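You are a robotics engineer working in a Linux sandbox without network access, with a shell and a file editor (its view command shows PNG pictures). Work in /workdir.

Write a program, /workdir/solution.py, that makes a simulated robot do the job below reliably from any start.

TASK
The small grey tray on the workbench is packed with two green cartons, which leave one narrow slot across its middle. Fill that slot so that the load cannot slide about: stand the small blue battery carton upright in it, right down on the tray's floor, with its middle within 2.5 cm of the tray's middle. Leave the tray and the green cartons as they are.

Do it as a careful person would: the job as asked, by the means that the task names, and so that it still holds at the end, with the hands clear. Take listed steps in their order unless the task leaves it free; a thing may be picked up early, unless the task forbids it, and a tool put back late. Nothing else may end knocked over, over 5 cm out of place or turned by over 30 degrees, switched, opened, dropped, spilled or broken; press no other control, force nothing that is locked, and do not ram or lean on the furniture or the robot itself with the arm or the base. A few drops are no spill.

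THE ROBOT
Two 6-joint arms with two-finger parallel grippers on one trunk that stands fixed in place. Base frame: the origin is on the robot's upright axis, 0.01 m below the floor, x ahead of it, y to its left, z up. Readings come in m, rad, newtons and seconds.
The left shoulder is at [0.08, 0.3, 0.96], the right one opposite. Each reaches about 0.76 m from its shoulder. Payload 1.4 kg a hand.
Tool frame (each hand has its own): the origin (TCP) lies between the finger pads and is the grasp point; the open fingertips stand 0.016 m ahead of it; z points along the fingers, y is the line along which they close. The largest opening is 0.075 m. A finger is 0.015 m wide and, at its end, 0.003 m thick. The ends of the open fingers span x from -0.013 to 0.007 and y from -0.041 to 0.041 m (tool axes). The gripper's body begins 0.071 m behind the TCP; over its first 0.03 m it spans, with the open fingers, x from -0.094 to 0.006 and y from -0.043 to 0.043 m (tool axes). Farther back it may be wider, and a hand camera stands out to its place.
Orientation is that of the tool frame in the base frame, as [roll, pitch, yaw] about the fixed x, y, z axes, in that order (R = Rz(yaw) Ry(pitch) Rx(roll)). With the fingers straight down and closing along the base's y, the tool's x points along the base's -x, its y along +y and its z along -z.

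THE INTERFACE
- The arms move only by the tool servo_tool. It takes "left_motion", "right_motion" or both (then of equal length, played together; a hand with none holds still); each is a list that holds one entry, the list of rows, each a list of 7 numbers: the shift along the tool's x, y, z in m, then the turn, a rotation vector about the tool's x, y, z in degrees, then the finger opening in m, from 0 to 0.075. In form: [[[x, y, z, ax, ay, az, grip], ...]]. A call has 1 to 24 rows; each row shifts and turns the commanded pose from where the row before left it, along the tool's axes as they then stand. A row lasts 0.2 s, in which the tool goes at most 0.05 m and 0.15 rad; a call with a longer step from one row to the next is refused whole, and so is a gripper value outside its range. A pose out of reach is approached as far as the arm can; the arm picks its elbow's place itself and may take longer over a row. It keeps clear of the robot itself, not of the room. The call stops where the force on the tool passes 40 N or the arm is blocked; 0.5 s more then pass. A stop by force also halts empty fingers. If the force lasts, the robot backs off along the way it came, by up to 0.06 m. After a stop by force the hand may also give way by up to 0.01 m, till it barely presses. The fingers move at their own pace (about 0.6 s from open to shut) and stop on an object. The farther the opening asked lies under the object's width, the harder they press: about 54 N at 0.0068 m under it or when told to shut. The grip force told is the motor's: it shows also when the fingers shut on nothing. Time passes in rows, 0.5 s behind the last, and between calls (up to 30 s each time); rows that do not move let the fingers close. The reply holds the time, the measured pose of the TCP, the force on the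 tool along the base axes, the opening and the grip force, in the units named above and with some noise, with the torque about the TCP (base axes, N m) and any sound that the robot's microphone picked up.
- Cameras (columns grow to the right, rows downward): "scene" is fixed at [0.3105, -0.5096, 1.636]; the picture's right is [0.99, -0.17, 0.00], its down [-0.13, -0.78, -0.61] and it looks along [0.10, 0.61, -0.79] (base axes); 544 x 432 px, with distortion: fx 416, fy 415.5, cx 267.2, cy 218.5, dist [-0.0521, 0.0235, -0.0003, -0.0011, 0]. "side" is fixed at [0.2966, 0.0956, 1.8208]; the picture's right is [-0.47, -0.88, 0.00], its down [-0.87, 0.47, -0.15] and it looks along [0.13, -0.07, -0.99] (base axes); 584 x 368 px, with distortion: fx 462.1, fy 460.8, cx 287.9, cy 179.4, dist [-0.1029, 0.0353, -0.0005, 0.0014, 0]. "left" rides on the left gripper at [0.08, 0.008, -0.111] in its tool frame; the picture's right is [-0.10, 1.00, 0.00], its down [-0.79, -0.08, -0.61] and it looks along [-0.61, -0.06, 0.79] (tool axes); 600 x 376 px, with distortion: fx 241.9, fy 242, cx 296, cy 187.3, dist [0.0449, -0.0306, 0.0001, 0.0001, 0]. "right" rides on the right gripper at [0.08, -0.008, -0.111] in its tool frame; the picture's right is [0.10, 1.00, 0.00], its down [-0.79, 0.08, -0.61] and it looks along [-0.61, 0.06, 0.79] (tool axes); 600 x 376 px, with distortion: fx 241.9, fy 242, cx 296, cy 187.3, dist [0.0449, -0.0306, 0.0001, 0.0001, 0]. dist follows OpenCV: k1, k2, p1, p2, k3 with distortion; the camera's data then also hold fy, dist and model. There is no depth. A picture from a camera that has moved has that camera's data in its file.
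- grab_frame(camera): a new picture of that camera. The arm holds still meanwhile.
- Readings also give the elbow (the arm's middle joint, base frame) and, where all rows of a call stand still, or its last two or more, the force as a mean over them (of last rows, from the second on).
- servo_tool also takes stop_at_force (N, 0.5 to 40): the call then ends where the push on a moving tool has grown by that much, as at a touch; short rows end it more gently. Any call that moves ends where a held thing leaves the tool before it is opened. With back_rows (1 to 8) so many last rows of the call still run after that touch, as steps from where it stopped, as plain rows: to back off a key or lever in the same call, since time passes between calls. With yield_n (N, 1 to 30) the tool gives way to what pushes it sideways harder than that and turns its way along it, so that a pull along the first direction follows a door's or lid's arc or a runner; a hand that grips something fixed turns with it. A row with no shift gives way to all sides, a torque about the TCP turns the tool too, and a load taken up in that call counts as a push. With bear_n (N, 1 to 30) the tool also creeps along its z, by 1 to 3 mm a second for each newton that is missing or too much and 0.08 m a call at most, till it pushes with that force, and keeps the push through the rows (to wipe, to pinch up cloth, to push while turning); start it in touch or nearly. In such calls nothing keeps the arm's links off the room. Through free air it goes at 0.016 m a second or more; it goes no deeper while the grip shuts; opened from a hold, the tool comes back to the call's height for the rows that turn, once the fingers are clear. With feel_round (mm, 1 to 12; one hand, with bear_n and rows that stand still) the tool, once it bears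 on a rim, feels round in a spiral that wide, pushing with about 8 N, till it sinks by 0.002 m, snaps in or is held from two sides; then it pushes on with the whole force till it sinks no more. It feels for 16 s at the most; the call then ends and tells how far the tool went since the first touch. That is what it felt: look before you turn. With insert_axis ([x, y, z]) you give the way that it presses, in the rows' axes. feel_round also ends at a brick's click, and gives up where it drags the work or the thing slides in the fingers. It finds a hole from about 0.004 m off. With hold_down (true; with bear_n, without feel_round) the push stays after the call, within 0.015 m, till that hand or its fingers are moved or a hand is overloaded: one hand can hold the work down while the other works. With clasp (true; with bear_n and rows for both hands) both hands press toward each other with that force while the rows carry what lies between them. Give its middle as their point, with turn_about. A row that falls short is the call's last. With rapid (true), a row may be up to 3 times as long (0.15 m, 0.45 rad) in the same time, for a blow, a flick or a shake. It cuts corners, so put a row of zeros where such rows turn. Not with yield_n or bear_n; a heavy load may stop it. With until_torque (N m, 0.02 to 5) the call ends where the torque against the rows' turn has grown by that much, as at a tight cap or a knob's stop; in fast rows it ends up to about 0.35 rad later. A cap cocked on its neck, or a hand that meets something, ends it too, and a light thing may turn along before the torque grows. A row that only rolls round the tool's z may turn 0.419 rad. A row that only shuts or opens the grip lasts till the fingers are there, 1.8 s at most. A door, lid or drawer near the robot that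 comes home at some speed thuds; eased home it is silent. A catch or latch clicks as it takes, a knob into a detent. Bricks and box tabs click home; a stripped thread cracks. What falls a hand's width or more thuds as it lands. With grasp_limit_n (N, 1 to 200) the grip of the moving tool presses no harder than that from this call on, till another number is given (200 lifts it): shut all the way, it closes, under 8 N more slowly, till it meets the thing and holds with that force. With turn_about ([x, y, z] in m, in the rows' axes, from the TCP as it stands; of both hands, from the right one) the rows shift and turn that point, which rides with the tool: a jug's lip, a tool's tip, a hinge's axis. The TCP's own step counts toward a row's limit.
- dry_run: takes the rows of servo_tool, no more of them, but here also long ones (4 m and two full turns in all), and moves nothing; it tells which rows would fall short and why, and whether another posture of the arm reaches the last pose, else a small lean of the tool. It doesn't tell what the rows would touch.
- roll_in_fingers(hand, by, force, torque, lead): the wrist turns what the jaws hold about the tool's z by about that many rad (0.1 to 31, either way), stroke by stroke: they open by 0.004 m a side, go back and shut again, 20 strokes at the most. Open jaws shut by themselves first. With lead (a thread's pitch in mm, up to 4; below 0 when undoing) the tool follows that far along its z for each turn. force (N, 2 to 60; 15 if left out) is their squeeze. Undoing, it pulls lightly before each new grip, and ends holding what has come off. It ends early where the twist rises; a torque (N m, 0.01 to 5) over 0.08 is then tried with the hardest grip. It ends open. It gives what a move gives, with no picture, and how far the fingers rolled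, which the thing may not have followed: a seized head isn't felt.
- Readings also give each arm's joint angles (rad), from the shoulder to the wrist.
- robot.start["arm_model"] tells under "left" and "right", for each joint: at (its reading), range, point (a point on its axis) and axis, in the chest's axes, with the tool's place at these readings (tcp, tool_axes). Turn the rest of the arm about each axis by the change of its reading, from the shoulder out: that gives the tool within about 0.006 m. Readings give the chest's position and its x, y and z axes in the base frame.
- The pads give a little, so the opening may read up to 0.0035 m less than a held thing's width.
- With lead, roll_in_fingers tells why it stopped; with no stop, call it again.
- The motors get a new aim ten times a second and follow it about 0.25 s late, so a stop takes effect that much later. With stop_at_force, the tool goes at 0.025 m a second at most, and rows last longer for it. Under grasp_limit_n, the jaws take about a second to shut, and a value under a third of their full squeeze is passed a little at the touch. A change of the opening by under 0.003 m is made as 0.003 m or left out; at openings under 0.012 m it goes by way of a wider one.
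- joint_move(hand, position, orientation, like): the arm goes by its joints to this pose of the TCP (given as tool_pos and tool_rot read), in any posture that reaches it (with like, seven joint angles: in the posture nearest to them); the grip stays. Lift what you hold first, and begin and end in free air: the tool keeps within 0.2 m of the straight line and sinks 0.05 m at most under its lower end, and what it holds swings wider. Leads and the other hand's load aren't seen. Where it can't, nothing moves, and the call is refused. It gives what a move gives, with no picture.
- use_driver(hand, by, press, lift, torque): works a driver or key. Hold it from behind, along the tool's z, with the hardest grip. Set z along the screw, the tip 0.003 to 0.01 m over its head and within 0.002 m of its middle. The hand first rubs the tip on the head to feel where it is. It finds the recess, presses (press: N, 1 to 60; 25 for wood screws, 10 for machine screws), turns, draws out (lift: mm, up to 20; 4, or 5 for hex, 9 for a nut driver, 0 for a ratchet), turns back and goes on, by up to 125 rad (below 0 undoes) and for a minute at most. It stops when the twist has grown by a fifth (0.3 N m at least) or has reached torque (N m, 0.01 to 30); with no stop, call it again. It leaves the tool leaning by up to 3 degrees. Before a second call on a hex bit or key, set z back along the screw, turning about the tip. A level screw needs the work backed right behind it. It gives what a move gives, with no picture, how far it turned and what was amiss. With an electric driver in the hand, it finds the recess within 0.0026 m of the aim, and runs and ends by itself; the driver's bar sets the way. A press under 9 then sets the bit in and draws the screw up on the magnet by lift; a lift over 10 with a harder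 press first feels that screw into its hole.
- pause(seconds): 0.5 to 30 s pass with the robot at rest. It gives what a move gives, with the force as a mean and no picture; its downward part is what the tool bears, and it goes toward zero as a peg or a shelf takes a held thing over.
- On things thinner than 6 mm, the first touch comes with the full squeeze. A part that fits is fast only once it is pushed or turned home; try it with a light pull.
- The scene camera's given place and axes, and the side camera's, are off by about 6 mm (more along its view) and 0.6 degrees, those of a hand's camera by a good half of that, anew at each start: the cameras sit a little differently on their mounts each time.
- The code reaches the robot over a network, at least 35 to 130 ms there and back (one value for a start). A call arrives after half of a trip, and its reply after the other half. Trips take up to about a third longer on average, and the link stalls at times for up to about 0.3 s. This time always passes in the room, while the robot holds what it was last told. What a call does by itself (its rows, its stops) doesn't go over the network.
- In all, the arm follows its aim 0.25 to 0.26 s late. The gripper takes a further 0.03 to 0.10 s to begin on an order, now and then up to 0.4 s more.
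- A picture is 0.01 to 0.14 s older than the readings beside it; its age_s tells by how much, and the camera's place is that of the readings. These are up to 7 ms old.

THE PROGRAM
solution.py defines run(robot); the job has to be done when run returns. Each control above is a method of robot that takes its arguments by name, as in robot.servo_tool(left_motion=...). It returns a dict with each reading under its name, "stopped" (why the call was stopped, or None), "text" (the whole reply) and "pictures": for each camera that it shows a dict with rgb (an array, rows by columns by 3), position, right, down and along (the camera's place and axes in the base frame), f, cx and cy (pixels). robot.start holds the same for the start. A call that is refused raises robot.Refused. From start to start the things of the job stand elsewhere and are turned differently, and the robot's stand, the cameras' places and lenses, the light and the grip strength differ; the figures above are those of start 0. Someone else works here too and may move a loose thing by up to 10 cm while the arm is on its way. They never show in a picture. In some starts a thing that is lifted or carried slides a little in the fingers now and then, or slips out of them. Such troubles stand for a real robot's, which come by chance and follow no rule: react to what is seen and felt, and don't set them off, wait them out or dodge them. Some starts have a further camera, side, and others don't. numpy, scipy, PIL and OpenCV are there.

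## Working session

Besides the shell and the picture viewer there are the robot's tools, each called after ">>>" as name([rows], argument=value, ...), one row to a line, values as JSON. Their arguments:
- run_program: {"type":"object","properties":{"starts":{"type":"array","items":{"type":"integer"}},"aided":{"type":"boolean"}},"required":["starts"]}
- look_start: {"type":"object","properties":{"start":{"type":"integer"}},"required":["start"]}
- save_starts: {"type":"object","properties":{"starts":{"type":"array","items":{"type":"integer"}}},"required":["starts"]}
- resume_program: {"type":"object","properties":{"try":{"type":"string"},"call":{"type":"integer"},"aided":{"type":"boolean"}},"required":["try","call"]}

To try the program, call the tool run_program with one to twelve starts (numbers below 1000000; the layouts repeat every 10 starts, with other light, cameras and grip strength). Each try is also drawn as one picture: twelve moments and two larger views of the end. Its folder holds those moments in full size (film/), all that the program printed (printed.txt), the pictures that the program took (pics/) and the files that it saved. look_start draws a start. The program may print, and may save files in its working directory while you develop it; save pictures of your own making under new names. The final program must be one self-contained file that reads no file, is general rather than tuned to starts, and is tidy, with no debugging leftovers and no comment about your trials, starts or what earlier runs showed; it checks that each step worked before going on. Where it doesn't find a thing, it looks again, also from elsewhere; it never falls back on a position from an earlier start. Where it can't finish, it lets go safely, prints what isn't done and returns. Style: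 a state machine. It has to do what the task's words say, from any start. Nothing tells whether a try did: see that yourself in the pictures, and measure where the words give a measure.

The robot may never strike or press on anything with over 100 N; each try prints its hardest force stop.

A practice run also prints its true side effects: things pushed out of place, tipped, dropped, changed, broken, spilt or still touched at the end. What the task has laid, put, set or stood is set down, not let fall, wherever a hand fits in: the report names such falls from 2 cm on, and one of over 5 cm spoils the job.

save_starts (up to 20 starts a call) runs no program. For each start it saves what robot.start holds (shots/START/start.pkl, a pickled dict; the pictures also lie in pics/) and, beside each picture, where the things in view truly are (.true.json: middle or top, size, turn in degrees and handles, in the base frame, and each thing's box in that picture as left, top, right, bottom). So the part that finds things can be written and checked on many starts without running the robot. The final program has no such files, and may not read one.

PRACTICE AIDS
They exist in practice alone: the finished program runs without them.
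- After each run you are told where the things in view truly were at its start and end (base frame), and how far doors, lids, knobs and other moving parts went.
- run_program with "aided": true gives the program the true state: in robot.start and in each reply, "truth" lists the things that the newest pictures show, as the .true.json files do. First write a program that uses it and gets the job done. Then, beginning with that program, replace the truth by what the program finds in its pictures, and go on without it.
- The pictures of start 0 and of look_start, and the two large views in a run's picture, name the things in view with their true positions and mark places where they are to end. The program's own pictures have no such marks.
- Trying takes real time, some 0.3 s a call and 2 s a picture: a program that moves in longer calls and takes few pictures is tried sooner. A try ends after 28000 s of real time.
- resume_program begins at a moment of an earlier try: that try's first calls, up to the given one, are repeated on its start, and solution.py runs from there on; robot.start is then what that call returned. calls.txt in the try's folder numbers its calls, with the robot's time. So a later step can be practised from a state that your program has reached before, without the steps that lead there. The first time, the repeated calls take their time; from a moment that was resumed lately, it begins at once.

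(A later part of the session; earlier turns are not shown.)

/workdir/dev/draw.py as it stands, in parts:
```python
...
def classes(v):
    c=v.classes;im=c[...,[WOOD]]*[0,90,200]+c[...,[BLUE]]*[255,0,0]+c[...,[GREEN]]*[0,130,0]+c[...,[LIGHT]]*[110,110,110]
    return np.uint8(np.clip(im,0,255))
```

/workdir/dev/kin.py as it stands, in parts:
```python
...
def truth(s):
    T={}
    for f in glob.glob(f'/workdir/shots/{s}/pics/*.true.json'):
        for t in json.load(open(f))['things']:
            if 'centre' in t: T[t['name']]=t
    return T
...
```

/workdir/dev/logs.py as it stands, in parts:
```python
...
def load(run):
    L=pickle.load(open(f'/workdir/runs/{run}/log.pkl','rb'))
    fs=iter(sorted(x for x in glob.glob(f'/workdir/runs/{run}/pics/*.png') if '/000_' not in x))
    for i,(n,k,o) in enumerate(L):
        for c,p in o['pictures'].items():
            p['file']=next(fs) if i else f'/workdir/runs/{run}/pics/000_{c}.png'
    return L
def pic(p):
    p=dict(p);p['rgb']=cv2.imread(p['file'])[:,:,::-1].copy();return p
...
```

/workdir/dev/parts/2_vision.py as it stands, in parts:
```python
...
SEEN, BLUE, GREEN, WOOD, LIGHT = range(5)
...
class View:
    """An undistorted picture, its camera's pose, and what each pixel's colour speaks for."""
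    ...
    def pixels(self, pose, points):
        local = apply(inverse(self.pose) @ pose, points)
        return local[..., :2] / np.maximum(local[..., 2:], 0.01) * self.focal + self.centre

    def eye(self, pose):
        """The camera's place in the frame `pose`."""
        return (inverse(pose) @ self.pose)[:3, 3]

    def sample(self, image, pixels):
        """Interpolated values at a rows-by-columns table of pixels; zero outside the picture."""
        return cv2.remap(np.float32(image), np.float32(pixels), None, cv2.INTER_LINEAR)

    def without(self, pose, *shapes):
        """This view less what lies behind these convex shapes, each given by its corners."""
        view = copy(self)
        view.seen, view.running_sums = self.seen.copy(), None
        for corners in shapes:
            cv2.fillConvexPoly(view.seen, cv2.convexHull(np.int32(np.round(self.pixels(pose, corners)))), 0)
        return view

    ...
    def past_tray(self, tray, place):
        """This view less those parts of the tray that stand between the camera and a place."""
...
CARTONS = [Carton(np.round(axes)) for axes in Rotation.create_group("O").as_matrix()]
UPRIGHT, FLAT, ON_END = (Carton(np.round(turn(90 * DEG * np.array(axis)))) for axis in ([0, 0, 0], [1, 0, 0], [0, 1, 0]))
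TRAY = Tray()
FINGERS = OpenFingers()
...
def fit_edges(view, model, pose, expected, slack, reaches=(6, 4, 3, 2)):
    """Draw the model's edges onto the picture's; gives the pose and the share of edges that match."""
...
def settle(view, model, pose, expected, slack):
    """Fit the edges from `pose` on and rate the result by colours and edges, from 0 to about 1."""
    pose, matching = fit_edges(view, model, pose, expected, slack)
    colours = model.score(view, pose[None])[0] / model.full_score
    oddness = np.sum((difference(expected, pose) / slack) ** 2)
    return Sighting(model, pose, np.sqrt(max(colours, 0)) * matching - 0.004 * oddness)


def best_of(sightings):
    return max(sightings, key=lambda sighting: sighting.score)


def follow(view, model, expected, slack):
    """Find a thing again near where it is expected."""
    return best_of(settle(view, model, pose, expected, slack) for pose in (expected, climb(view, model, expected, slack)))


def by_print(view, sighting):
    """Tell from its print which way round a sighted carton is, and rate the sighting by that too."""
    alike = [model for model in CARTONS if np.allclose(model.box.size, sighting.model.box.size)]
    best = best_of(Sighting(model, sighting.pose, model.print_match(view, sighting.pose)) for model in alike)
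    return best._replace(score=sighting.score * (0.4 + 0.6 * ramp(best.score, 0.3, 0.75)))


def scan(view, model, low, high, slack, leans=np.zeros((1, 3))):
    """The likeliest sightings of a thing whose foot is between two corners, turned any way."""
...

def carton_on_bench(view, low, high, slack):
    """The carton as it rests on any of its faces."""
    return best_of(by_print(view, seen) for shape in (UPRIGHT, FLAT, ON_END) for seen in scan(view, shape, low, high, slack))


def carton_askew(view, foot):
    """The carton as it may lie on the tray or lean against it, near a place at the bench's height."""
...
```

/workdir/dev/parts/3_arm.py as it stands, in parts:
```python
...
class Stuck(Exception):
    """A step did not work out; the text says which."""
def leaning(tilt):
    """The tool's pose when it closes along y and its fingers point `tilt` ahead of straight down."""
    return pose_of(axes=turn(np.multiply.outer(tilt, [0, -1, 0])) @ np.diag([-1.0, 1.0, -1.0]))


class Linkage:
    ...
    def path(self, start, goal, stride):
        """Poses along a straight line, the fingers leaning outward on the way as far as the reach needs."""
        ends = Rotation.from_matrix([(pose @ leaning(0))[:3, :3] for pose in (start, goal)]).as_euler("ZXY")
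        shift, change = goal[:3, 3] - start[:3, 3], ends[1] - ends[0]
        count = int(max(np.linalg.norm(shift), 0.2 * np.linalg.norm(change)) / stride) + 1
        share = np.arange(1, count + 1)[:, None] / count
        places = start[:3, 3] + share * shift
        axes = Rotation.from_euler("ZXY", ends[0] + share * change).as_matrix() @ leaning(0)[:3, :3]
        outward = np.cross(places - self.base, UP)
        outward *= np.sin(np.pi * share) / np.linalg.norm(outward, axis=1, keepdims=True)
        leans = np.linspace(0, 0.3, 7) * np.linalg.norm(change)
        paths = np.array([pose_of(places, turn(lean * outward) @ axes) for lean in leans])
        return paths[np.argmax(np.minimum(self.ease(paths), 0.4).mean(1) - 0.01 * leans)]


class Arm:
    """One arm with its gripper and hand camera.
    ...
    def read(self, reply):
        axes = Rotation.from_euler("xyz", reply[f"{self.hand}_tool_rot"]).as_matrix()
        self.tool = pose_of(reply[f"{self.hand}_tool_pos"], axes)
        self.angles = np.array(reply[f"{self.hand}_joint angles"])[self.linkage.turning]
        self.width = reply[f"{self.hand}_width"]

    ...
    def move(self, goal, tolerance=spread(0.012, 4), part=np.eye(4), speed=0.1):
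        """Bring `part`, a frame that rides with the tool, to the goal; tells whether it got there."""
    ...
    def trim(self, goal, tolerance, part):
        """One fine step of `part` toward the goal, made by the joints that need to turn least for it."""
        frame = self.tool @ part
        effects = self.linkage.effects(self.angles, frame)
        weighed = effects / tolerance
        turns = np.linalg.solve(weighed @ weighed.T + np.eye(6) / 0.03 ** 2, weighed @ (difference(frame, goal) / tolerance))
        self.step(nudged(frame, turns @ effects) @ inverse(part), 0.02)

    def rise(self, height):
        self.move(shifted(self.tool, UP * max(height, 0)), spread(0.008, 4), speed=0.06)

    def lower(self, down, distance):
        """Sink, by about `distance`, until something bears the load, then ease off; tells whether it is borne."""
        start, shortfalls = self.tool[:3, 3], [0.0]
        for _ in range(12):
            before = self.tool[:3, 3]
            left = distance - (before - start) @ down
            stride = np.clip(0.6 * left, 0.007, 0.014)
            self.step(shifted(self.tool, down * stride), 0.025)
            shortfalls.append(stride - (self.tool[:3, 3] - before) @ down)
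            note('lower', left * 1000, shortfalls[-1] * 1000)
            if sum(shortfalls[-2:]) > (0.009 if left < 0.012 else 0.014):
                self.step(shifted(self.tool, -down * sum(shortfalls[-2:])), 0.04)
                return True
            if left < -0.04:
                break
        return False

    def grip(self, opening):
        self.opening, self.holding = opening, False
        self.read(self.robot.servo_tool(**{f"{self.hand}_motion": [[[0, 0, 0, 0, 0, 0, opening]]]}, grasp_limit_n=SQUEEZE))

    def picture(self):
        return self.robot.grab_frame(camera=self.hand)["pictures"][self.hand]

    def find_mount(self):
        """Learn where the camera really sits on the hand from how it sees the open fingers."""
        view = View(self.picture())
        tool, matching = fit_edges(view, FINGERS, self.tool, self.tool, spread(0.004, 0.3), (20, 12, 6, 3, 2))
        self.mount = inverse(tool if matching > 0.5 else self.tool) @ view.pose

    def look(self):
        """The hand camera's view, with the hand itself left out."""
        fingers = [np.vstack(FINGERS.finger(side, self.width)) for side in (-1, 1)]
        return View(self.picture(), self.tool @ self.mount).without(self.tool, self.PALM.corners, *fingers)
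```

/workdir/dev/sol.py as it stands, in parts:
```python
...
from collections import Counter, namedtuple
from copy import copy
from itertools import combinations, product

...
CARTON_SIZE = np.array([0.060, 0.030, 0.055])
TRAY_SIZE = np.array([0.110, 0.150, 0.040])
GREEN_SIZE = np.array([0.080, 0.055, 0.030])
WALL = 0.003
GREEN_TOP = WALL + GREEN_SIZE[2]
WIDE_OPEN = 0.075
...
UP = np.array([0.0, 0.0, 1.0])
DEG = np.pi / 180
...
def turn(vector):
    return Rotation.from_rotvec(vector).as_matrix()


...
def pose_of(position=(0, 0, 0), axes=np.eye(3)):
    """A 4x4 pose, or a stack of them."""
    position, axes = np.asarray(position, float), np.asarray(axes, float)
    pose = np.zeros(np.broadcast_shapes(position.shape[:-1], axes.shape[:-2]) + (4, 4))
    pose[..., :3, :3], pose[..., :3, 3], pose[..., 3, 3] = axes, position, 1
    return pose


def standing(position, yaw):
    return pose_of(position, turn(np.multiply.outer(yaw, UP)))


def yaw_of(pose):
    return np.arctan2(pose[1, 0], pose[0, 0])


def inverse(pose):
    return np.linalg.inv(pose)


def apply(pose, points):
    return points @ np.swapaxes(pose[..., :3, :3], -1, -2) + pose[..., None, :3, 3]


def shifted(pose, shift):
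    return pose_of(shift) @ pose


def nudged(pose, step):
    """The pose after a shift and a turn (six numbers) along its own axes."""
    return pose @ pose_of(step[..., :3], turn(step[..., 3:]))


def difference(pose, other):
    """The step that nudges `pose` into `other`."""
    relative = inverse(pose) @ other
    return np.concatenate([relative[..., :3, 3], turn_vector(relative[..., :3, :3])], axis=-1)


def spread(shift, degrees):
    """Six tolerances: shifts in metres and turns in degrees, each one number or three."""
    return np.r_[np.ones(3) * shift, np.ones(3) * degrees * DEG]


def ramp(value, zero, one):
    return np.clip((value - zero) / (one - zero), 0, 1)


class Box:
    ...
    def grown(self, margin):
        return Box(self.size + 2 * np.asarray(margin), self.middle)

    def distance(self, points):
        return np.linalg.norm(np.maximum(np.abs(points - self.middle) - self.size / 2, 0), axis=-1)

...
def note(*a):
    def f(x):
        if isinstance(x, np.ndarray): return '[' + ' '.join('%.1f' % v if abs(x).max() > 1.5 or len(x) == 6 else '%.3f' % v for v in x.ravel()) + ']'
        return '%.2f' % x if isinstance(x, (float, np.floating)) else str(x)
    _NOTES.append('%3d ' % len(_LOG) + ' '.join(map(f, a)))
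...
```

View /tmp/a.png

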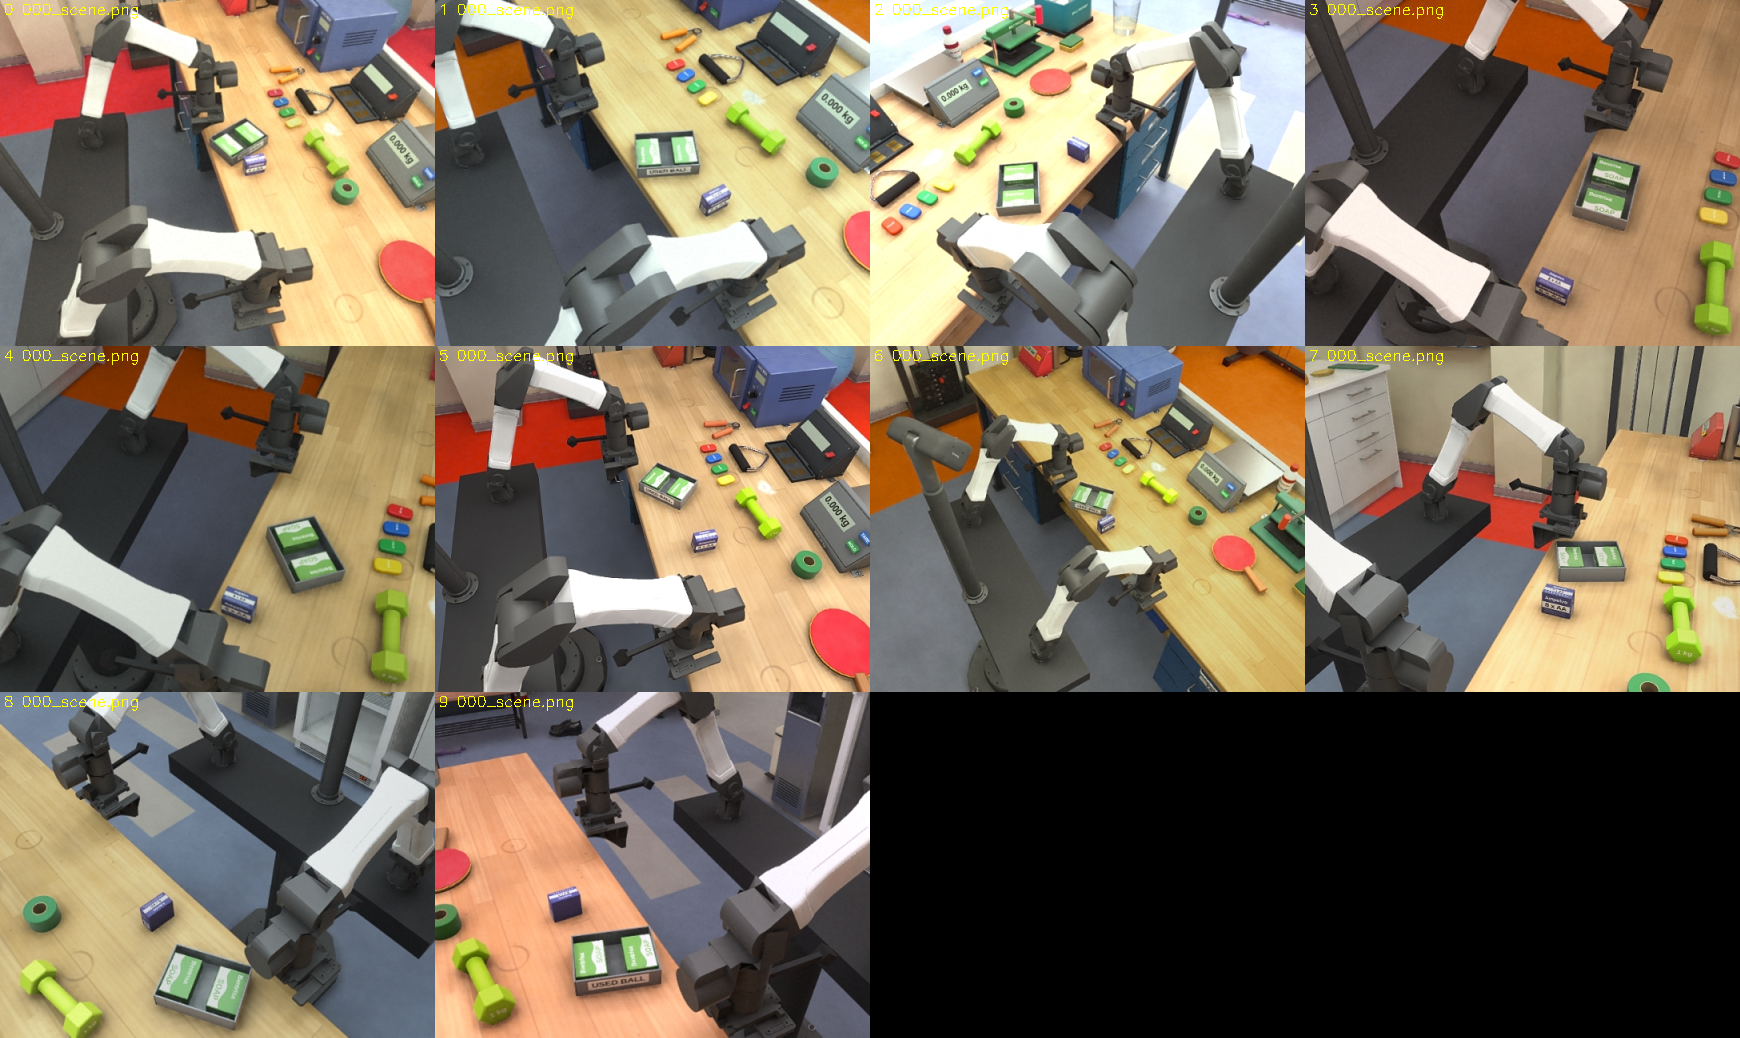

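```bash
cd /workdir/dev && cp parts/4_job.py old_4_job.txt && rm parts/4_job.py && cat > parts/4_plan.py <<'EOF'

# ---------------------------------------------------------------- planning

# `grasp` is the tool's pose in the frame of `model`; `end` and `refuge` are poses of that frame:
# where the carton is to go, and where it can be set down if it cannot get there.
Transfer = namedtuple("Transfer", "arm model tilt grasp end refuge into_slot")

HALF_TURN = standing((0, 0, 0), np.pi)
FLOOR = pose_of(UP * WALL)
SEAT = pose_of(UP * (WALL + UPRIGHT.rest))


def grasp_of(model, tilt, depth):
    """The tool across the carton's y, its tips `depth` under the carton's top."""
    tool = leaning(tilt)
    lowest = apply(tool, np.array([FINGERS.INNER[0], FINGERS.OUTER[0]]))[:, 2].min()
    return shifted(tool, [-0.006 * np.sin(tilt), 0, model.rest - depth - lowest])


def opening_for(model):
    return min(model.box.size[1] + 0.026, WIDE_OPEN)


def drawn_back(tools, share=1.0):
    """The tool drawn back and up until its fingers are off the carton, or by a share of that."""
    return shifted(tools, share * (0.023 * UP - 0.033 * tools[..., :3, 2]))


def free_spots(views, height):
    """Places on the bare bench, in a row as near its front edge as is safe."""
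    grid = np.stack(np.meshgrid(np.arange(0.3, 0.75, 0.01), np.arange(-0.48, 0.48, 0.01), height), axis=-1)[:, :, 0]
    wood = np.max([view.sample(view.classes[..., WOOD], view.pixels(np.eye(4), grid)) for view in views], axis=0)
    bare = np.pad(cv2.medianBlur(np.uint8(wood > 0.5), 3), 1)
    roomy = cv2.distanceTransform(bare, cv2.DIST_L2, 5)[1:-1, 1:-1] >= 8
    return np.reshape([places[free][0] for places, free in zip(grid[::6], roomy[::6]) if free.any()], (-1, 3))


class Planner:
    """Chooses arm and grasp.  Where no grasp takes the carton straight into the slot, it goes by
    way of the bare bench, to be turned, stood up or passed to the other arm."""
    CAMERA, CAMERA_RADIUS = np.array([0.087, 0, -0.12]), 0.018
    OBSTACLES = TRAY.walls + [Box(TRAY_SIZE, UP * (GREEN_TOP - 0.004 - TRAY_SIZE[2] / 2))]
    DETOUR = 0.35

    def __init__(self, arms):
        self.arms = arms
        self.holds = list(product(CARTONS, np.arange(18, 67, 4) * DEG, (0.021, 0.011)))
        self.models, tilts, depths = map(np.array, zip(*self.holds))
        self.tools = np.array([inverse(hold[0].body) @ grasp_of(*hold) for hold in self.holds])
        self.tops = np.array([model.body[2, :3] for model in self.models])
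        self.openings = np.array([opening_for(model) for model in self.models])
        liking = np.interp(tilts / DEG, [18, 30, 54, 66], [0.85, 1, 0.88, 0.4])
        liking *= np.where(depths < 0.02, 0.4, 1) * np.where(self.openings < WIDE_OPEN, 1, 0.8)
        self.liking = np.tile(liking, (len(arms), 1))

    def like_holds(self, transfer):
        return np.outer([arm is transfer.arm for arm in self.arms], self.models == transfer.model)

    def discourage(self, transfer):
        self.liking[self.like_holds(transfer)] *= 0.65

    def clearance(self, tools, openings, floors, tray):
        """For each tool pose 1 where the hand is well clear of bench and tray, 0 where it touches."""
        def room(points):
            points = apply(tools, points)
            local = apply(inverse(tray), points)
            gaps = [points[..., 2] - floors[:, None], *(box.distance(local) for box in self.OBSTACLES)]
            return np.min(gaps, axis=(0, 2), initial=1)

        finger = np.r_[FINGERS.INNER[:3], FINGERS.OUTER[:3]] + np.multiply.outer(openings, [[0, 0.5, 0]])
        return np.min([ramp(room(np.hstack([finger, finger * [1, -1, 1]])), 0.002, 0.008),
                       ramp(room(self.CAMERA[None]) - self.CAMERA_RADIUS, 0.002, 0.015),
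                       ramp(room(Arm.PALM.corners[:4:2]), 0.002, 0.015)], axis=0)

    def quality(self, rests, tray):
        """From 0 to 1, how well each arm can have each hold on the carton in each of these poses."""
        rest, hold = np.nonzero(rests[:, 2, :3] @ self.tools[:, :3, 2].T < -0.35)
        tools = rests[rest] @ self.tools[hold]
        ease = np.array([arm.linkage.ease(np.array([tools, shifted(tools, UP * 0.05)])).min(0) for arm in self.arms])
        reached = ease.any(0)
        rest, hold, tools, ease = rest[reached], hold[reached], tools[reached], ease[:, reached]
        floors = apply(rests, UPRIGHT.box.corners)[..., 2].min(1)[rest]
        clear = np.minimum(*(self.clearance(drawn_back(tools, share), self.openings[hold], floors, tray) for share in (0, 0.4)))
        table = np.zeros((len(rests), *self.liking.shape))
        table[rest, :, hold] = (ease * clear).T
        return table

    def transfer(self, body, tray, spots, previous):
        """The next transfer of the carton, whose own frame is at `body`; None if no hand can take it."""
        faces = np.array([model.body for model in {tuple(model.body[2]): model for model in CARTONS}.values()])
        spots = spots[TRAY.box.distance(apply(inverse(tray), spots)) > 0.07]
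        aside = standing(spots[:, None, None], np.arange(0, 360, 20)[:, None] * DEG) @ faces
        aside[..., 2, 3] += np.abs(faces[:, 2, :3]) @ CARTON_SIZE / 2
        rests = np.r_[[tray @ SEAT, tray @ SEAT @ HALF_TURN, body], aside.reshape(-1, 4, 4)]

        placing = self.quality(rests, tray)
        from_above = (rests[:, 2, :3] @ self.tops.T > 0.6)[:, None]
        picking = placing * from_above * self.liking
        placing[:2] *= from_above[:2]
        placing[2] *= 1e-6
        placing[3:] *= 1 - 0.3 * np.linalg.norm(rests[3:, None, None, :2, 3] - body[:2, 3], axis=-1)
        worth = np.r_[1, 1, np.zeros(len(rests) - 2)]
        for _ in range(6):
            gains = placing * worth[:, None, None]
            values = picking * gains.max(0)
            worth[2:] = self.DETOUR * values[2:].max(axis=(1, 2))

        choices = values[2] * (1 + 0.3 * self.like_holds(previous) if previous else 1)
        if choices.max() == 0:
            return None
        arm, hold = np.unravel_index(choices.argmax(), choices.shape)
        model, tilt, depth = self.holds[hold]
        end, refuge = gains[:, arm, hold].argmax(), 2 + gains[2:, arm, hold].argmax()
        note('plan', self.arms[arm].hand, tilt / DEG, depth * 1000, model.box.size * 1000, 'value %.3f' % choices.max(), 'end', end, rests[end][:3, 3], rests[end][2, :3], len(spots))
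        return Transfer(self.arms[arm], model, tilt, grasp_of(model, tilt, depth),
                        *rests[[end, refuge]] @ inverse(model.body), end < 2)

EOF
cat > parts/5_job.py <<'EOF'

# ---------------------------------------------------------------- the job

WORKSPACE = np.array([[0.3, -0.5, 0.80], [0.85, 0.5, 0.92]])
SOLE = Box(CARTON_SIZE * [1, 1, 0]).corners
SLOT_WIDTH, SLOT_DEPTH = TRAY_SIZE[1] - 2 * (WALL + GREEN_SIZE[1]), GREEN_SIZE[2]
CARRY_HEIGHT = 0.068
LIKELY, SURE = 0.45, 0.62
ROUGH = spread(0.012, 3)


class Job:
    """The state machine: each state is a method that returns the next one."""

    def __init__(self, robot):
        self.robot = robot
        self.arms = [Arm(robot, hand) for hand in ("left", "right")]
        self.planner = Planner(self.arms)
        self.arm = self.arms[0]
        self.overviews = []
        self.tray = None
        self.model, self.carton = UPRIGHT, None
        self.transfer = None
        self.held = None

    def run(self):
        state, visits = self.prepare, Counter()
        while state:
            visits[state] += 1
            note('==', state.__name__)
            if visits[state] > (5 if state == self.survey else 40):
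                return self.give_up(state.__name__)
            try:
                state = state()
            except Dropped:
                note('DROPPED', self.arm.tool[:3, 3])
                state = self.let_go
            except (Stuck, self.robot.Refused) as trouble:
                note('STUCK', trouble)
                state = self.get_clear

    # ------------------------------------------------------------ looking

    def use(self, arm):
        if arm is not self.arm:
            self.arm.park()
            self.arm = arm

    def sweep(self, height):
        """Places all over the bench's near part, each with the arm that is to look at it."""
        for (x, y) in ((0.48, 0.1), (0.48, 0.3), (0.62, 0.3), (0.62, 0.1), (0.48, -0.1), (0.48, -0.3), (0.62, -0.3), (0.62, -0.1)):
            yield self.arms[y < 0], np.array([x, y, height])

    def find_tray(self, view, slack, around=None):
        """Take the tray's pose from a hand camera's view, if it shows; `around` widens the search."""
        seen = follow(view, TRAY, self.tray, slack)
        if seen.score < SURE and around:
            place = self.tray[:3, 3]
            seen = best_of([seen, *scan(view, TRAY, place - around, place + around, spread(0.01, [3, 3, 8]))])
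        note('tray', seen.score, difference(self.tray, seen.pose) / spread(.001, 1))
        if seen.score > SURE:
            self.tray = seen.pose if seen.pose[:3, 0] @ self.tray[:3, 0] > 0 else seen.pose @ HALF_TURN
        return seen.score > SURE

    def find_carton(self, view, place):
        """Find the carton around a place in a hand camera's view, and which way up it is."""
        def near_tray(point):
            return TRAY.box.distance(apply(inverse(self.tray), point[None]))[0] < 0.07

        tray_shows = self.find_tray(view, ROUGH, around=(0.11, 0.11, 0.02) if near_tray(place) else None)
        foot = np.r_[place[:2], self.tray[2, 3]]
        sightings = [carton_at_rest(view, foot - [0.15, 0.15, 0.02], foot + [0.15, 0.15, 0.04])]
        if self.carton is not None:
            clear = view.past_tray(self.tray, self.carton[:3, 3])
            sightings.append(by_print(clear, follow(clear, self.model, self.carton, ROUGH)))
        seen = best_of(sightings)
        if seen.score < 0.8 and near_tray(seen.pose[:3, 3]):
            middle = seen.pose[:3, 3]
            sightings.append(carton_askew(view.past_tray(self.tray, middle), np.r_[middle[:2], foot[2]]))
        seen = best_of(sightings)
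        for s in sightings: note('carton', s.score, s.pose[:3, 3] * 1000, 'up', (s.pose @ s.model.body)[2, :3], 'yaw', yaw_of(s.pose) / DEG)
        if seen.score < LIKELY:
            return False
        self.model, self.carton = seen.model, seen.pose
        if not tray_shows and not near_tray(seen.pose[:3, 3]):
            self.tray = shifted(self.tray, UP * (seen.pose[2, 3] - seen.model.rest - self.tray[2, 3]))
        return True

    def follow_carton(self, slack):
        """Measure the carton from close by; tells whether it is still about where it was."""
        view = self.arm.look().past_tray(self.tray, self.carton[:3, 3])
        seen = follow(view, self.model, self.carton, slack)
        note('follow', seen.score, difference(self.carton, seen.pose) / spread(.001, 1))
        if seen.score < LIKELY or np.any(np.abs(difference(self.carton, seen.pose)) > 3 * slack + spread(0.003, 6)):
            return False
        self.tray = shifted(self.tray, seen.pose[:3, 3] - self.carton[:3, 3])
        self.carton = seen.pose
        return True

    def look_past_load(self):
        """A view without the held carton, after checking in it whether that has slid in the fingers."""
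        view, carried = self.arm.look(), self.arm.tool @ self.held
        clear = view.past_tray(self.tray, carried[:3, 3])
        same = settle(clear, self.model, carried, carried, spread(0.0001, 0.1))
        slid = follow(clear, self.model, carried, spread([0.003, 0.0002, 0.007], [0.1, 3, 0.1]))
        if slid.score > max(1.1 * same.score + 0.06, 0.4) and (slid.pose[2, 3] < carried[2, 3] or slid.score > 0.7):
            self.held = inverse(self.arm.tool) @ slid.pose
            note('SLID', same.score, slid.score, difference(carried, slid.pose) / spread(.001, 1))
        return view.without(self.arm.tool @ self.held, self.model.box.grown(0.001).corners)

    def sole(self):
        """The level frame, in the tool's, at the lowest point under the held carton's middle."""
        pitch = difference(inverse(self.transfer.grasp), self.held)[4]
        lean = turn([0, pitch - np.clip(pitch, -2 * DEG, 2 * DEG), 0])
        return self.held @ pose_of(axes=lean.T) @ pose_of(UP * (self.model.box.corners @ lean[2]).min())

    def load_over_slot(self):
        """Look, and give the pose of the carton's foot as seen from its place on the tray's floor."""
        view = self.look_past_load()
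        pose, matching = fit_edges(view, TRAY, self.tray, self.tray, spread(0.003, 1), (10, 6, 4, 3, 2))
        note('edges', matching, difference(self.tray, pose) / spread(.001, 1))
        if matching > 0.8:
            self.tray = pose
        elif not self.find_tray(view, spread(0.008, 3), around=(0.11, 0.11, 0.02)):
            raise Stuck("the tray is not in sight")
        return inverse(self.tray @ FLOOR) @ self.arm.tool @ self.sole()

    def seated(self):
        body = inverse(self.tray @ SEAT) @ self.carton @ self.model.body
        note('seated?', body[:3, 3] * 1000, body[2, :3])
        return body[2, 2] > np.cos(10 * DEG) and np.all(np.abs(body[:3, 3]) < [0.018, 0.008, 0.008])

    # ------------------------------------------------------------ states: finding

    def prepare(self):
        for self.arm in self.arms:
            self.arm.find_mount()
        return self.survey

    def survey(self):
        """Look over the bench with the fixed cameras, the arms out of their way."""
        for self.arm in sorted(self.arms, key=lambda arm: arm is not self.arm):
            self.arm.park()
        self.overviews = [View(self.robot.grab_frame(camera=name)["pictures"][name])
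                          for name in ("scene", "side") if name in self.robot.start["pictures"]]
        tray = best_of(seen for view in self.overviews
                       for seen in scan(view, TRAY, *WORKSPACE, spread([0.01, 0.01, 0.015], [0.3, 0.3, 8])))
        note('seen tray', tray.score, tray.pose[:3, 3] * 1000, yaw_of(tray.pose) / DEG)
        if tray.score < SURE:
            return self.seek_tray
        self.tray = tray.pose
        bench = np.c_[WORKSPACE[:, :2], [tray.pose[2, 3]] * 2]
        carton = best_of(seen for view in self.overviews for shape in (UPRIGHT, FLAT)
                         for seen in scan(view, shape, *bench, spread([0.008, 0.008, 0.002], [0.3, 0.3, 10])))
        note('seen carton', carton.score, carton.pose[:3, 3] * 1000, yaw_of(carton.pose) / DEG, carton.model.rest)
        if carton.score < LIKELY:
            return self.seek_carton
        self.model, self.carton = carton.model, carton.pose
        return self.plan

    def seek_tray(self):
        for arm, place in self.sweep(WORKSPACE[:, 2].mean()):
            self.use(arm)
            around = [0.12, 0.15, np.ptp(WORKSPACE[:, 2]) / 2]
            seen = best_of(scan(arm.look_at(place), TRAY, place - around, place + around, spread(0.01, [3, 3, 8])))
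            note('seek', seen.score, seen.pose[:3, 3] * 1000)
            if seen.score > SURE:
                self.tray = seen.pose
                return self.seek_carton
        return self.survey

    def seek_carton(self):
        """Look with the hand cameras where the carton was last, then at the tray, then all over the bench."""
        height = self.tray[2, 3]
        known = [np.r_[pose[:2, 3], height] for pose in (self.carton, self.tray) if pose is not None]
        arms = sorted(self.arms, key=lambda arm: arm is not self.arm)
        for arm, place in [*product(arms, known), *self.sweep(height)]:
            self.use(arm)
            if self.find_carton(arm.look_at(place), place):
                return self.inspect if self.seated() else self.plan
        return self.survey

    def plan(self):
        body, tray = levelled(self.carton) @ self.model.body, levelled(self.tray)
        self.transfer = self.planner.transfer(body, tray, free_spots(self.overviews, tray[2, 3]), self.transfer)
        if self.transfer is None:
            return self.survey
        self.carton = self.carton @ self.model.body @ inverse(self.transfer.model.body)
        self.model = self.transfer.model
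        if self.tray[:3, 0] @ self.transfer.end[:3, 0] < 0:
            self.tray = self.tray @ HALF_TURN
        self.use(self.transfer.arm)
        in_front = np.all(np.abs(difference(self.arm.tool, self.arm.lookout(*self.target()))) < spread(0.035, 15))
        return self.approach if in_front else self.inspect

    def target(self):
        return self.carton[:3, 3] - UP * UPRIGHT.rest, yaw_of(self.carton)

    def inspect(self):
        """Look at the carton from where the hand comes to it, and see whether the job is done."""
        place, yaw = self.target()
        if not self.find_carton(self.arm.look_at(place, yaw), place):
            return self.seek_carton
        return self.finish if self.seated() else self.plan

    # ------------------------------------------------------------ states: taking

    def approach(self):
        self.arm.opening = opening_for(self.model)
        self.arm.move(drawn_back(self.carton @ self.transfer.grasp), spread(0.006, 3))
        return self.grasp if self.follow_carton(spread(0.007, 2)) else self.inspect

    def grasp(self):
        arm, part = self.arm, inverse(self.transfer.grasp)
        tolerance = spread([0.005, 0.002, 0.0025], [1.5, 2.5, 2])
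        for _ in range(4):
            if not arm.move(self.carton, 0.6 * tolerance, part, speed=0.05):
                raise Stuck("the hand does not get to the carton")
            if not self.follow_carton(spread(0.004, 1.5)):
                arm.move(drawn_back(arm.tool), speed=0.05)
                return self.inspect
            note('grasp miss', difference(self.carton, arm.tool @ part) / spread(.001, 1))
            if np.all(np.abs(difference(self.carton, arm.tool @ part)) < tolerance):
                break
        self.held = nudged(part, difference(part, inverse(arm.tool) @ self.carton) * [1, 0, 1, 0, 1, 0])
        arm.grip(0)
        if abs(arm.width - self.model.box.size[1]) > 0.005:
            self.planner.discourage(self.transfer)
            raise Dropped
        arm.holding = True
        return self.lift

    def lift(self):
        arm = self.arm
        arm.rise(max(self.tray[2, 3] + CARRY_HEIGHT + UPRIGHT.rest - self.carton[2, 3], 0.04))
        seen = follow(arm.look(), self.model, arm.tool @ self.held, spread([0.004, 0.0015, 0.006], [0.7, 2, 0.7]))
        note('in hand', seen.score, difference(arm.tool @ self.held, seen.pose) / spread(.001, 1))
        if seen.score > LIKELY:
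            self.held = inverse(arm.tool) @ seen.pose
        self.passes = 0
        return self.carry if self.transfer.into_slot else self.set_down

    # ------------------------------------------------------------ states: placing

    def carry(self):
        """Bring the carton over the slot, stopping where the camera sees the tray past it."""
        self.passes += 1
        if self.passes > 6:
            self.planner.discourage(self.transfer)
            return self.set_down
        back = 0.025 * ramp(self.transfer.tilt / DEG, 45, 58)
        self.arm.move(self.tray @ FLOOR @ pose_of([-back, 0, CARRY_HEIGHT]), spread(0.006, 2), self.sole(), speed=0.08)
        if not self.find_tray(self.look_past_load(), ROUGH, around=(0.11, 0.11, 0.02)):
            return self.set_down
        self.arm.move(self.tray @ FLOOR @ pose_of(UP * 0.056), spread(0.005, 1.5), self.sole(), speed=0.05)
        return self.align

    def align(self):
        """Glide down to the slot's mouth, looking and correcting by turns, until the foot is in it."""
        tolerance = spread([0.006, 0.0005, 0.002], [1.2, 2.0, 0.6])
        for _ in range(14):
            foot = self.load_over_slot()
            miss, corners = difference(np.eye(4), foot), apply(foot, SOLE)
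            gap, room = corners[:, 2].min() - SLOT_DEPTH, SLOT_WIDTH / 2 - np.abs(corners[:, 1]).max()
            note('   ALIGN', miss / spread(.001, 1), 'gap', gap * 1000, 'room', room * 1000)
            if np.abs(miss[:2]).max() > 0.02:
                break
            if gap < -0.003 and miss[2] < SLOT_DEPTH - 0.002:
                return self.insert
            if room > 0.0007 and np.all(np.abs(miss[[0, 3, 4]]) < 2 * tolerance[[0, 3, 4]]):
                sink = max(0.7 * gap, 0.008)
            elif gap < 0.001:
                if room < 0:
                    break
                sink = 0.005
            else:
                sink = max(0.5 * (gap - 0.005), 0)
            keep = miss * (np.abs(miss) < tolerance / 2)
            keep[2] = miss[2] - sink
            self.arm.trim(nudged(self.tray @ FLOOR, keep), tolerance, self.sole())
        return self.get_clear

    def insert(self):
        miss = difference(self.tray @ FLOOR, self.arm.tool @ self.sole())
        borne = self.arm.lower(-self.tray[:3, 2], miss[2])
        foot = self.load_over_slot()
        note('   INSERT', borne, difference(np.eye(4), foot) / spread(.001, 1))
        return self.release if borne and foot[2, 3] < 0.01 else self.get_clear

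    def set_down(self):
        """Stand the carton on the bare bench."""
        arm, rest = self.arm, self.transfer.refuge
        above = shifted(rest, UP * max((arm.tool @ self.held - rest)[2, 3], 0.04))
        arm.move(above, spread(0.008, 2), self.held, speed=0.08)
        arm.move(shifted(rest, UP * 0.03), spread(0.008, 2), self.held, speed=0.05)
        if not arm.lower(-UP, (arm.tool @ self.held - rest)[2, 3]):
            raise Stuck("nothing bears the carton")
        return self.release

    def release(self):
        arm = self.arm
        body = arm.tool @ self.held @ self.model.body
        self.model = max(CARTONS, key=lambda model: (body @ model.body.T)[2, 2] + 0.1 * (model is self.model))
        self.carton = body @ inverse(self.model.body)
        arm.grip(opening_for(self.transfer.model))
        arm.rise(0.02)
        arm.move(drawn_back(arm.tool), speed=0.06)
        return self.inspect

    def finish(self):
        self.arm.park()
        print("Done: the battery carton stands in the slot.")

    # ------------------------------------------------------------ states: trouble

    def let_go(self):
        """The carton has left the fingers."""
        self.carton = self.arm.tool @ self.held
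        self.arm.rise(self.tray[2, 3] + 0.125 - self.arm.tool[2, 3])
        return self.seek_carton

    def get_clear(self):
        """A step has failed: come up, and begin it again."""
        self.arm.rise(0.03)
        if self.arm.holding:
            return self.carry
        if self.transfer is None:
            return self.prepare
        self.planner.discourage(self.transfer)
        return self.seek_carton

    def give_up(self, step):
        last_steps = [self.set_down, self.release] if self.arm.holding else []
        for last_step in last_steps + [arm.park for arm in self.arms]:
            with suppress(Dropped, Stuck, self.robot.Refused):
                last_step()
        print(f"Not done: the battery carton is not seen standing in the slot; the step '{step}' came up too often.")


def run(robot):
    Job(robot).run()
EOF
python3 - <<'EOF'
import re
p='parts/1_head.py';s=open(p).read()
s=s.replace("from copy import copy\n","from contextlib import suppress\nfrom copy import copy\n")
s=s.replace('''def inverse(pose):''','''def levelled(pose):
    """The pose made level, unless it leans by more than a camera's error explains."""
    return standing(pose[:3, 3], yaw_of(pose)) if pose[2, 2] > np.cos(9 * DEG) else pose


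def inverse(pose):''')
open(p,'w').write(s)
p='parts/2_vision.py';s=open(p).read()
s=s.replace('''def carton_on_bench(view, low, high, slack):
    """The carton as it rests on any of its faces."""
    return best_of(by_print(view, seen) for shape in (UPRIGHT, FLAT, ON_END) for seen in scan(view, shape, low, high, slack))
''','''def carton_at_rest(view, low, high):
    """The carton as it rests on any of its faces."""
    return best_of(by_print(view, seen) for shape in (UPRIGHT, FLAT, ON_END)
                   for seen in scan(view, shape, low, high, spread(0.009, [3, 3, 8])))
''')
open(p,'w').write(s+'\n')
p='parts/3_arm.py';s=open(p).read()
s=s.replace('''        view = View(self.picture())
        tool, matching''','''        self.move(shifted(leaning(8 * DEG), self.home[:3, 3] + UP * 0.1), spread(0.03, 8))
        view = View(self.picture())
        tool, matching''')
s=s.replace('''    def lower(self''','''    def travel(self, goal, tolerance):
        """Move with open fingers, going up first if the goal is higher."""
        if goal[2, 3] > self.tool[2, 3] + 0.03:
            self.rise(goal[2, 3] - self.tool[2, 3] - 0.015)
        self.opening = WIDE_OPEN
        self.move(goal, tolerance, speed=0.13)

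    def park(self):
        side = np.sign(self.home[1, 3])
        self.travel(standing([0.32, 0.44 * side, self.home[2, 3] + 0.11], 0.5 * side) @ leaning(15 * DEG), spread(0.03, 8))

    def lower(self''')
s=s.rstrip()+'''

    def lookout(self, place, yaw=None):
        """A pose from which the camera sees a place on the bench, facing as nearly along `yaw` as is easy."""
        straight = np.arctan2(*(place - self.linkage.base)[1::-1])
        aside = 0.0 if yaw is None else (yaw - straight + np.pi) % (2 * np.pi) - np.pi
        shares, tilts = np.linspace(1, 0, 9)[:, None], np.arange(30, 61, 3) * DEG
        poses = standing(place, straight + shares * aside) @ pose_of([-0.11, 0, 0.12]) @ leaning(tilts)
        merits = np.minimum(self.linkage.ease(poses), 0.6) + 0.3 * shares * abs(aside) - 0.1 * tilts
        return poses.reshape(-1, 4, 4)[merits.argmax()]

    def look_at(self, place, yaw=None):
        self.travel(self.lookout(place, yaw), spread(0.012, 4))
        return self.look()

'''
s=s.replace("0.2 * np.linalg.norm(change)) / stride","0.26 * np.linalg.norm(change)) / stride")
open(p,'w').write(s)
EOF
sh build.sh; cat > t_plan.py <<'EOF'
from sol import *
import sol,pickle,time
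from kin import truth
from logs import load,pic
class R: pass
for s in range(30,40):
    r=R();r.start=pickle.load(open(f'../shots/{s}/start.pkl','rb'));T=truth(s)
    L=load(f'009_start{s}')
    vs=[View(pic(p)) for n,k,o in L[1:12] for c,p in o['pictures'].items() if c=='scene'][:1]
    t0=time.time();j=Job(r);t=T['used ball tray'];b=T['battery carton'];t1=time.time()-t0
    tt=standing(np.array(t['centre'])-[0,0,.02],(t['yaw']+90)*DEG);bb=standing(b['centre'],b['yaw']*DEG)
    sp=free_spots(vs,tt[2,3])
    t0=time.time();tr=j.planner.transfer(bb,tt,sp,None)
    print(s,sol._NOTES[0],'%.2f %.2f'%(t1,time.time()-t0),tr.refuge[:3,3].round(2),'side' in r.start['pictures']);sol._NOTES.clear()
    if s in(30,35,39):
        g=np.random.default_rng(s)
        for k in range(6):
            m=CARTONS[g.integers(24)];body=standing(np.r_[bb[:2,3]+g.uniform(-.03,.03,2),tt[2,3]+m.rest],g.uniform(-3,3))@m.body
            print('   up',body[2,:3].round(),body[:2,3].round(2))
            for n in range(7):
                tr=j.planner.transfer(body,tt,sp,None)
                if tr is None: print('      NONE');break
                print('     ',sol._NOTES.pop(),'tool yaw %.0f -> %.0f'%tuple(yaw_of(x@pose_of(axes=np.array([[0,1,0],[1,0,0],[0,0,-1]])))/DEG-90 for x in(body@inverse(tr.model.body)@tr.grasp,tr.end@tr.grasp)))
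                body=tr.end@tr.model.body
                if tr.into_slot: break
EOF
python3 t_plan.py
```

```text
Traceback (most recent call last):
  File "/workdir/dev/t_plan.py", line 13, in <module>
    t0=time.time();tr=j.planner.transfer(bb,tt,sp,None)
                      ~~~~~~~~~~~~~~~~~~^^^^^^^^^^^^^^^
  File "/workdir/dev/sol.py", line 742, in transfer
    aside = standing(spots[:, None, None], np.arange(0, 360, 20)[:, None] * DEG) @ faces
            ~~~~~~~~^^^^^^^^^^^^^^^^^^^^^^^^^^^^^^^^^^^^^^^^^^^^^^^^^^^^^^^^^^^^
  File "/workdir/dev/sol.py", line 48, in standing
    return pose_of(position, turn(np.multiply.outer(yaw, UP)))
                             ~~~~^^^^^^^^^^^^^^^^^^^^^^^^^^^^
  File "/workdir/dev/sol.py", line 32, in turn
    return Rotation.from_rotvec(vector).as_matrix()
           ~~~~~~~~~~~~~~~~~~~~^^^^^^^^
  File "scipy/spatial/transform/_rotation.pyx", line 1280, in scipy.spatial.transform._rotation.Rotation.from_rotvec
ValueError: Expected `rot_vec` to have shape (3,) or (N, 3), got (18, 1, 3)
```

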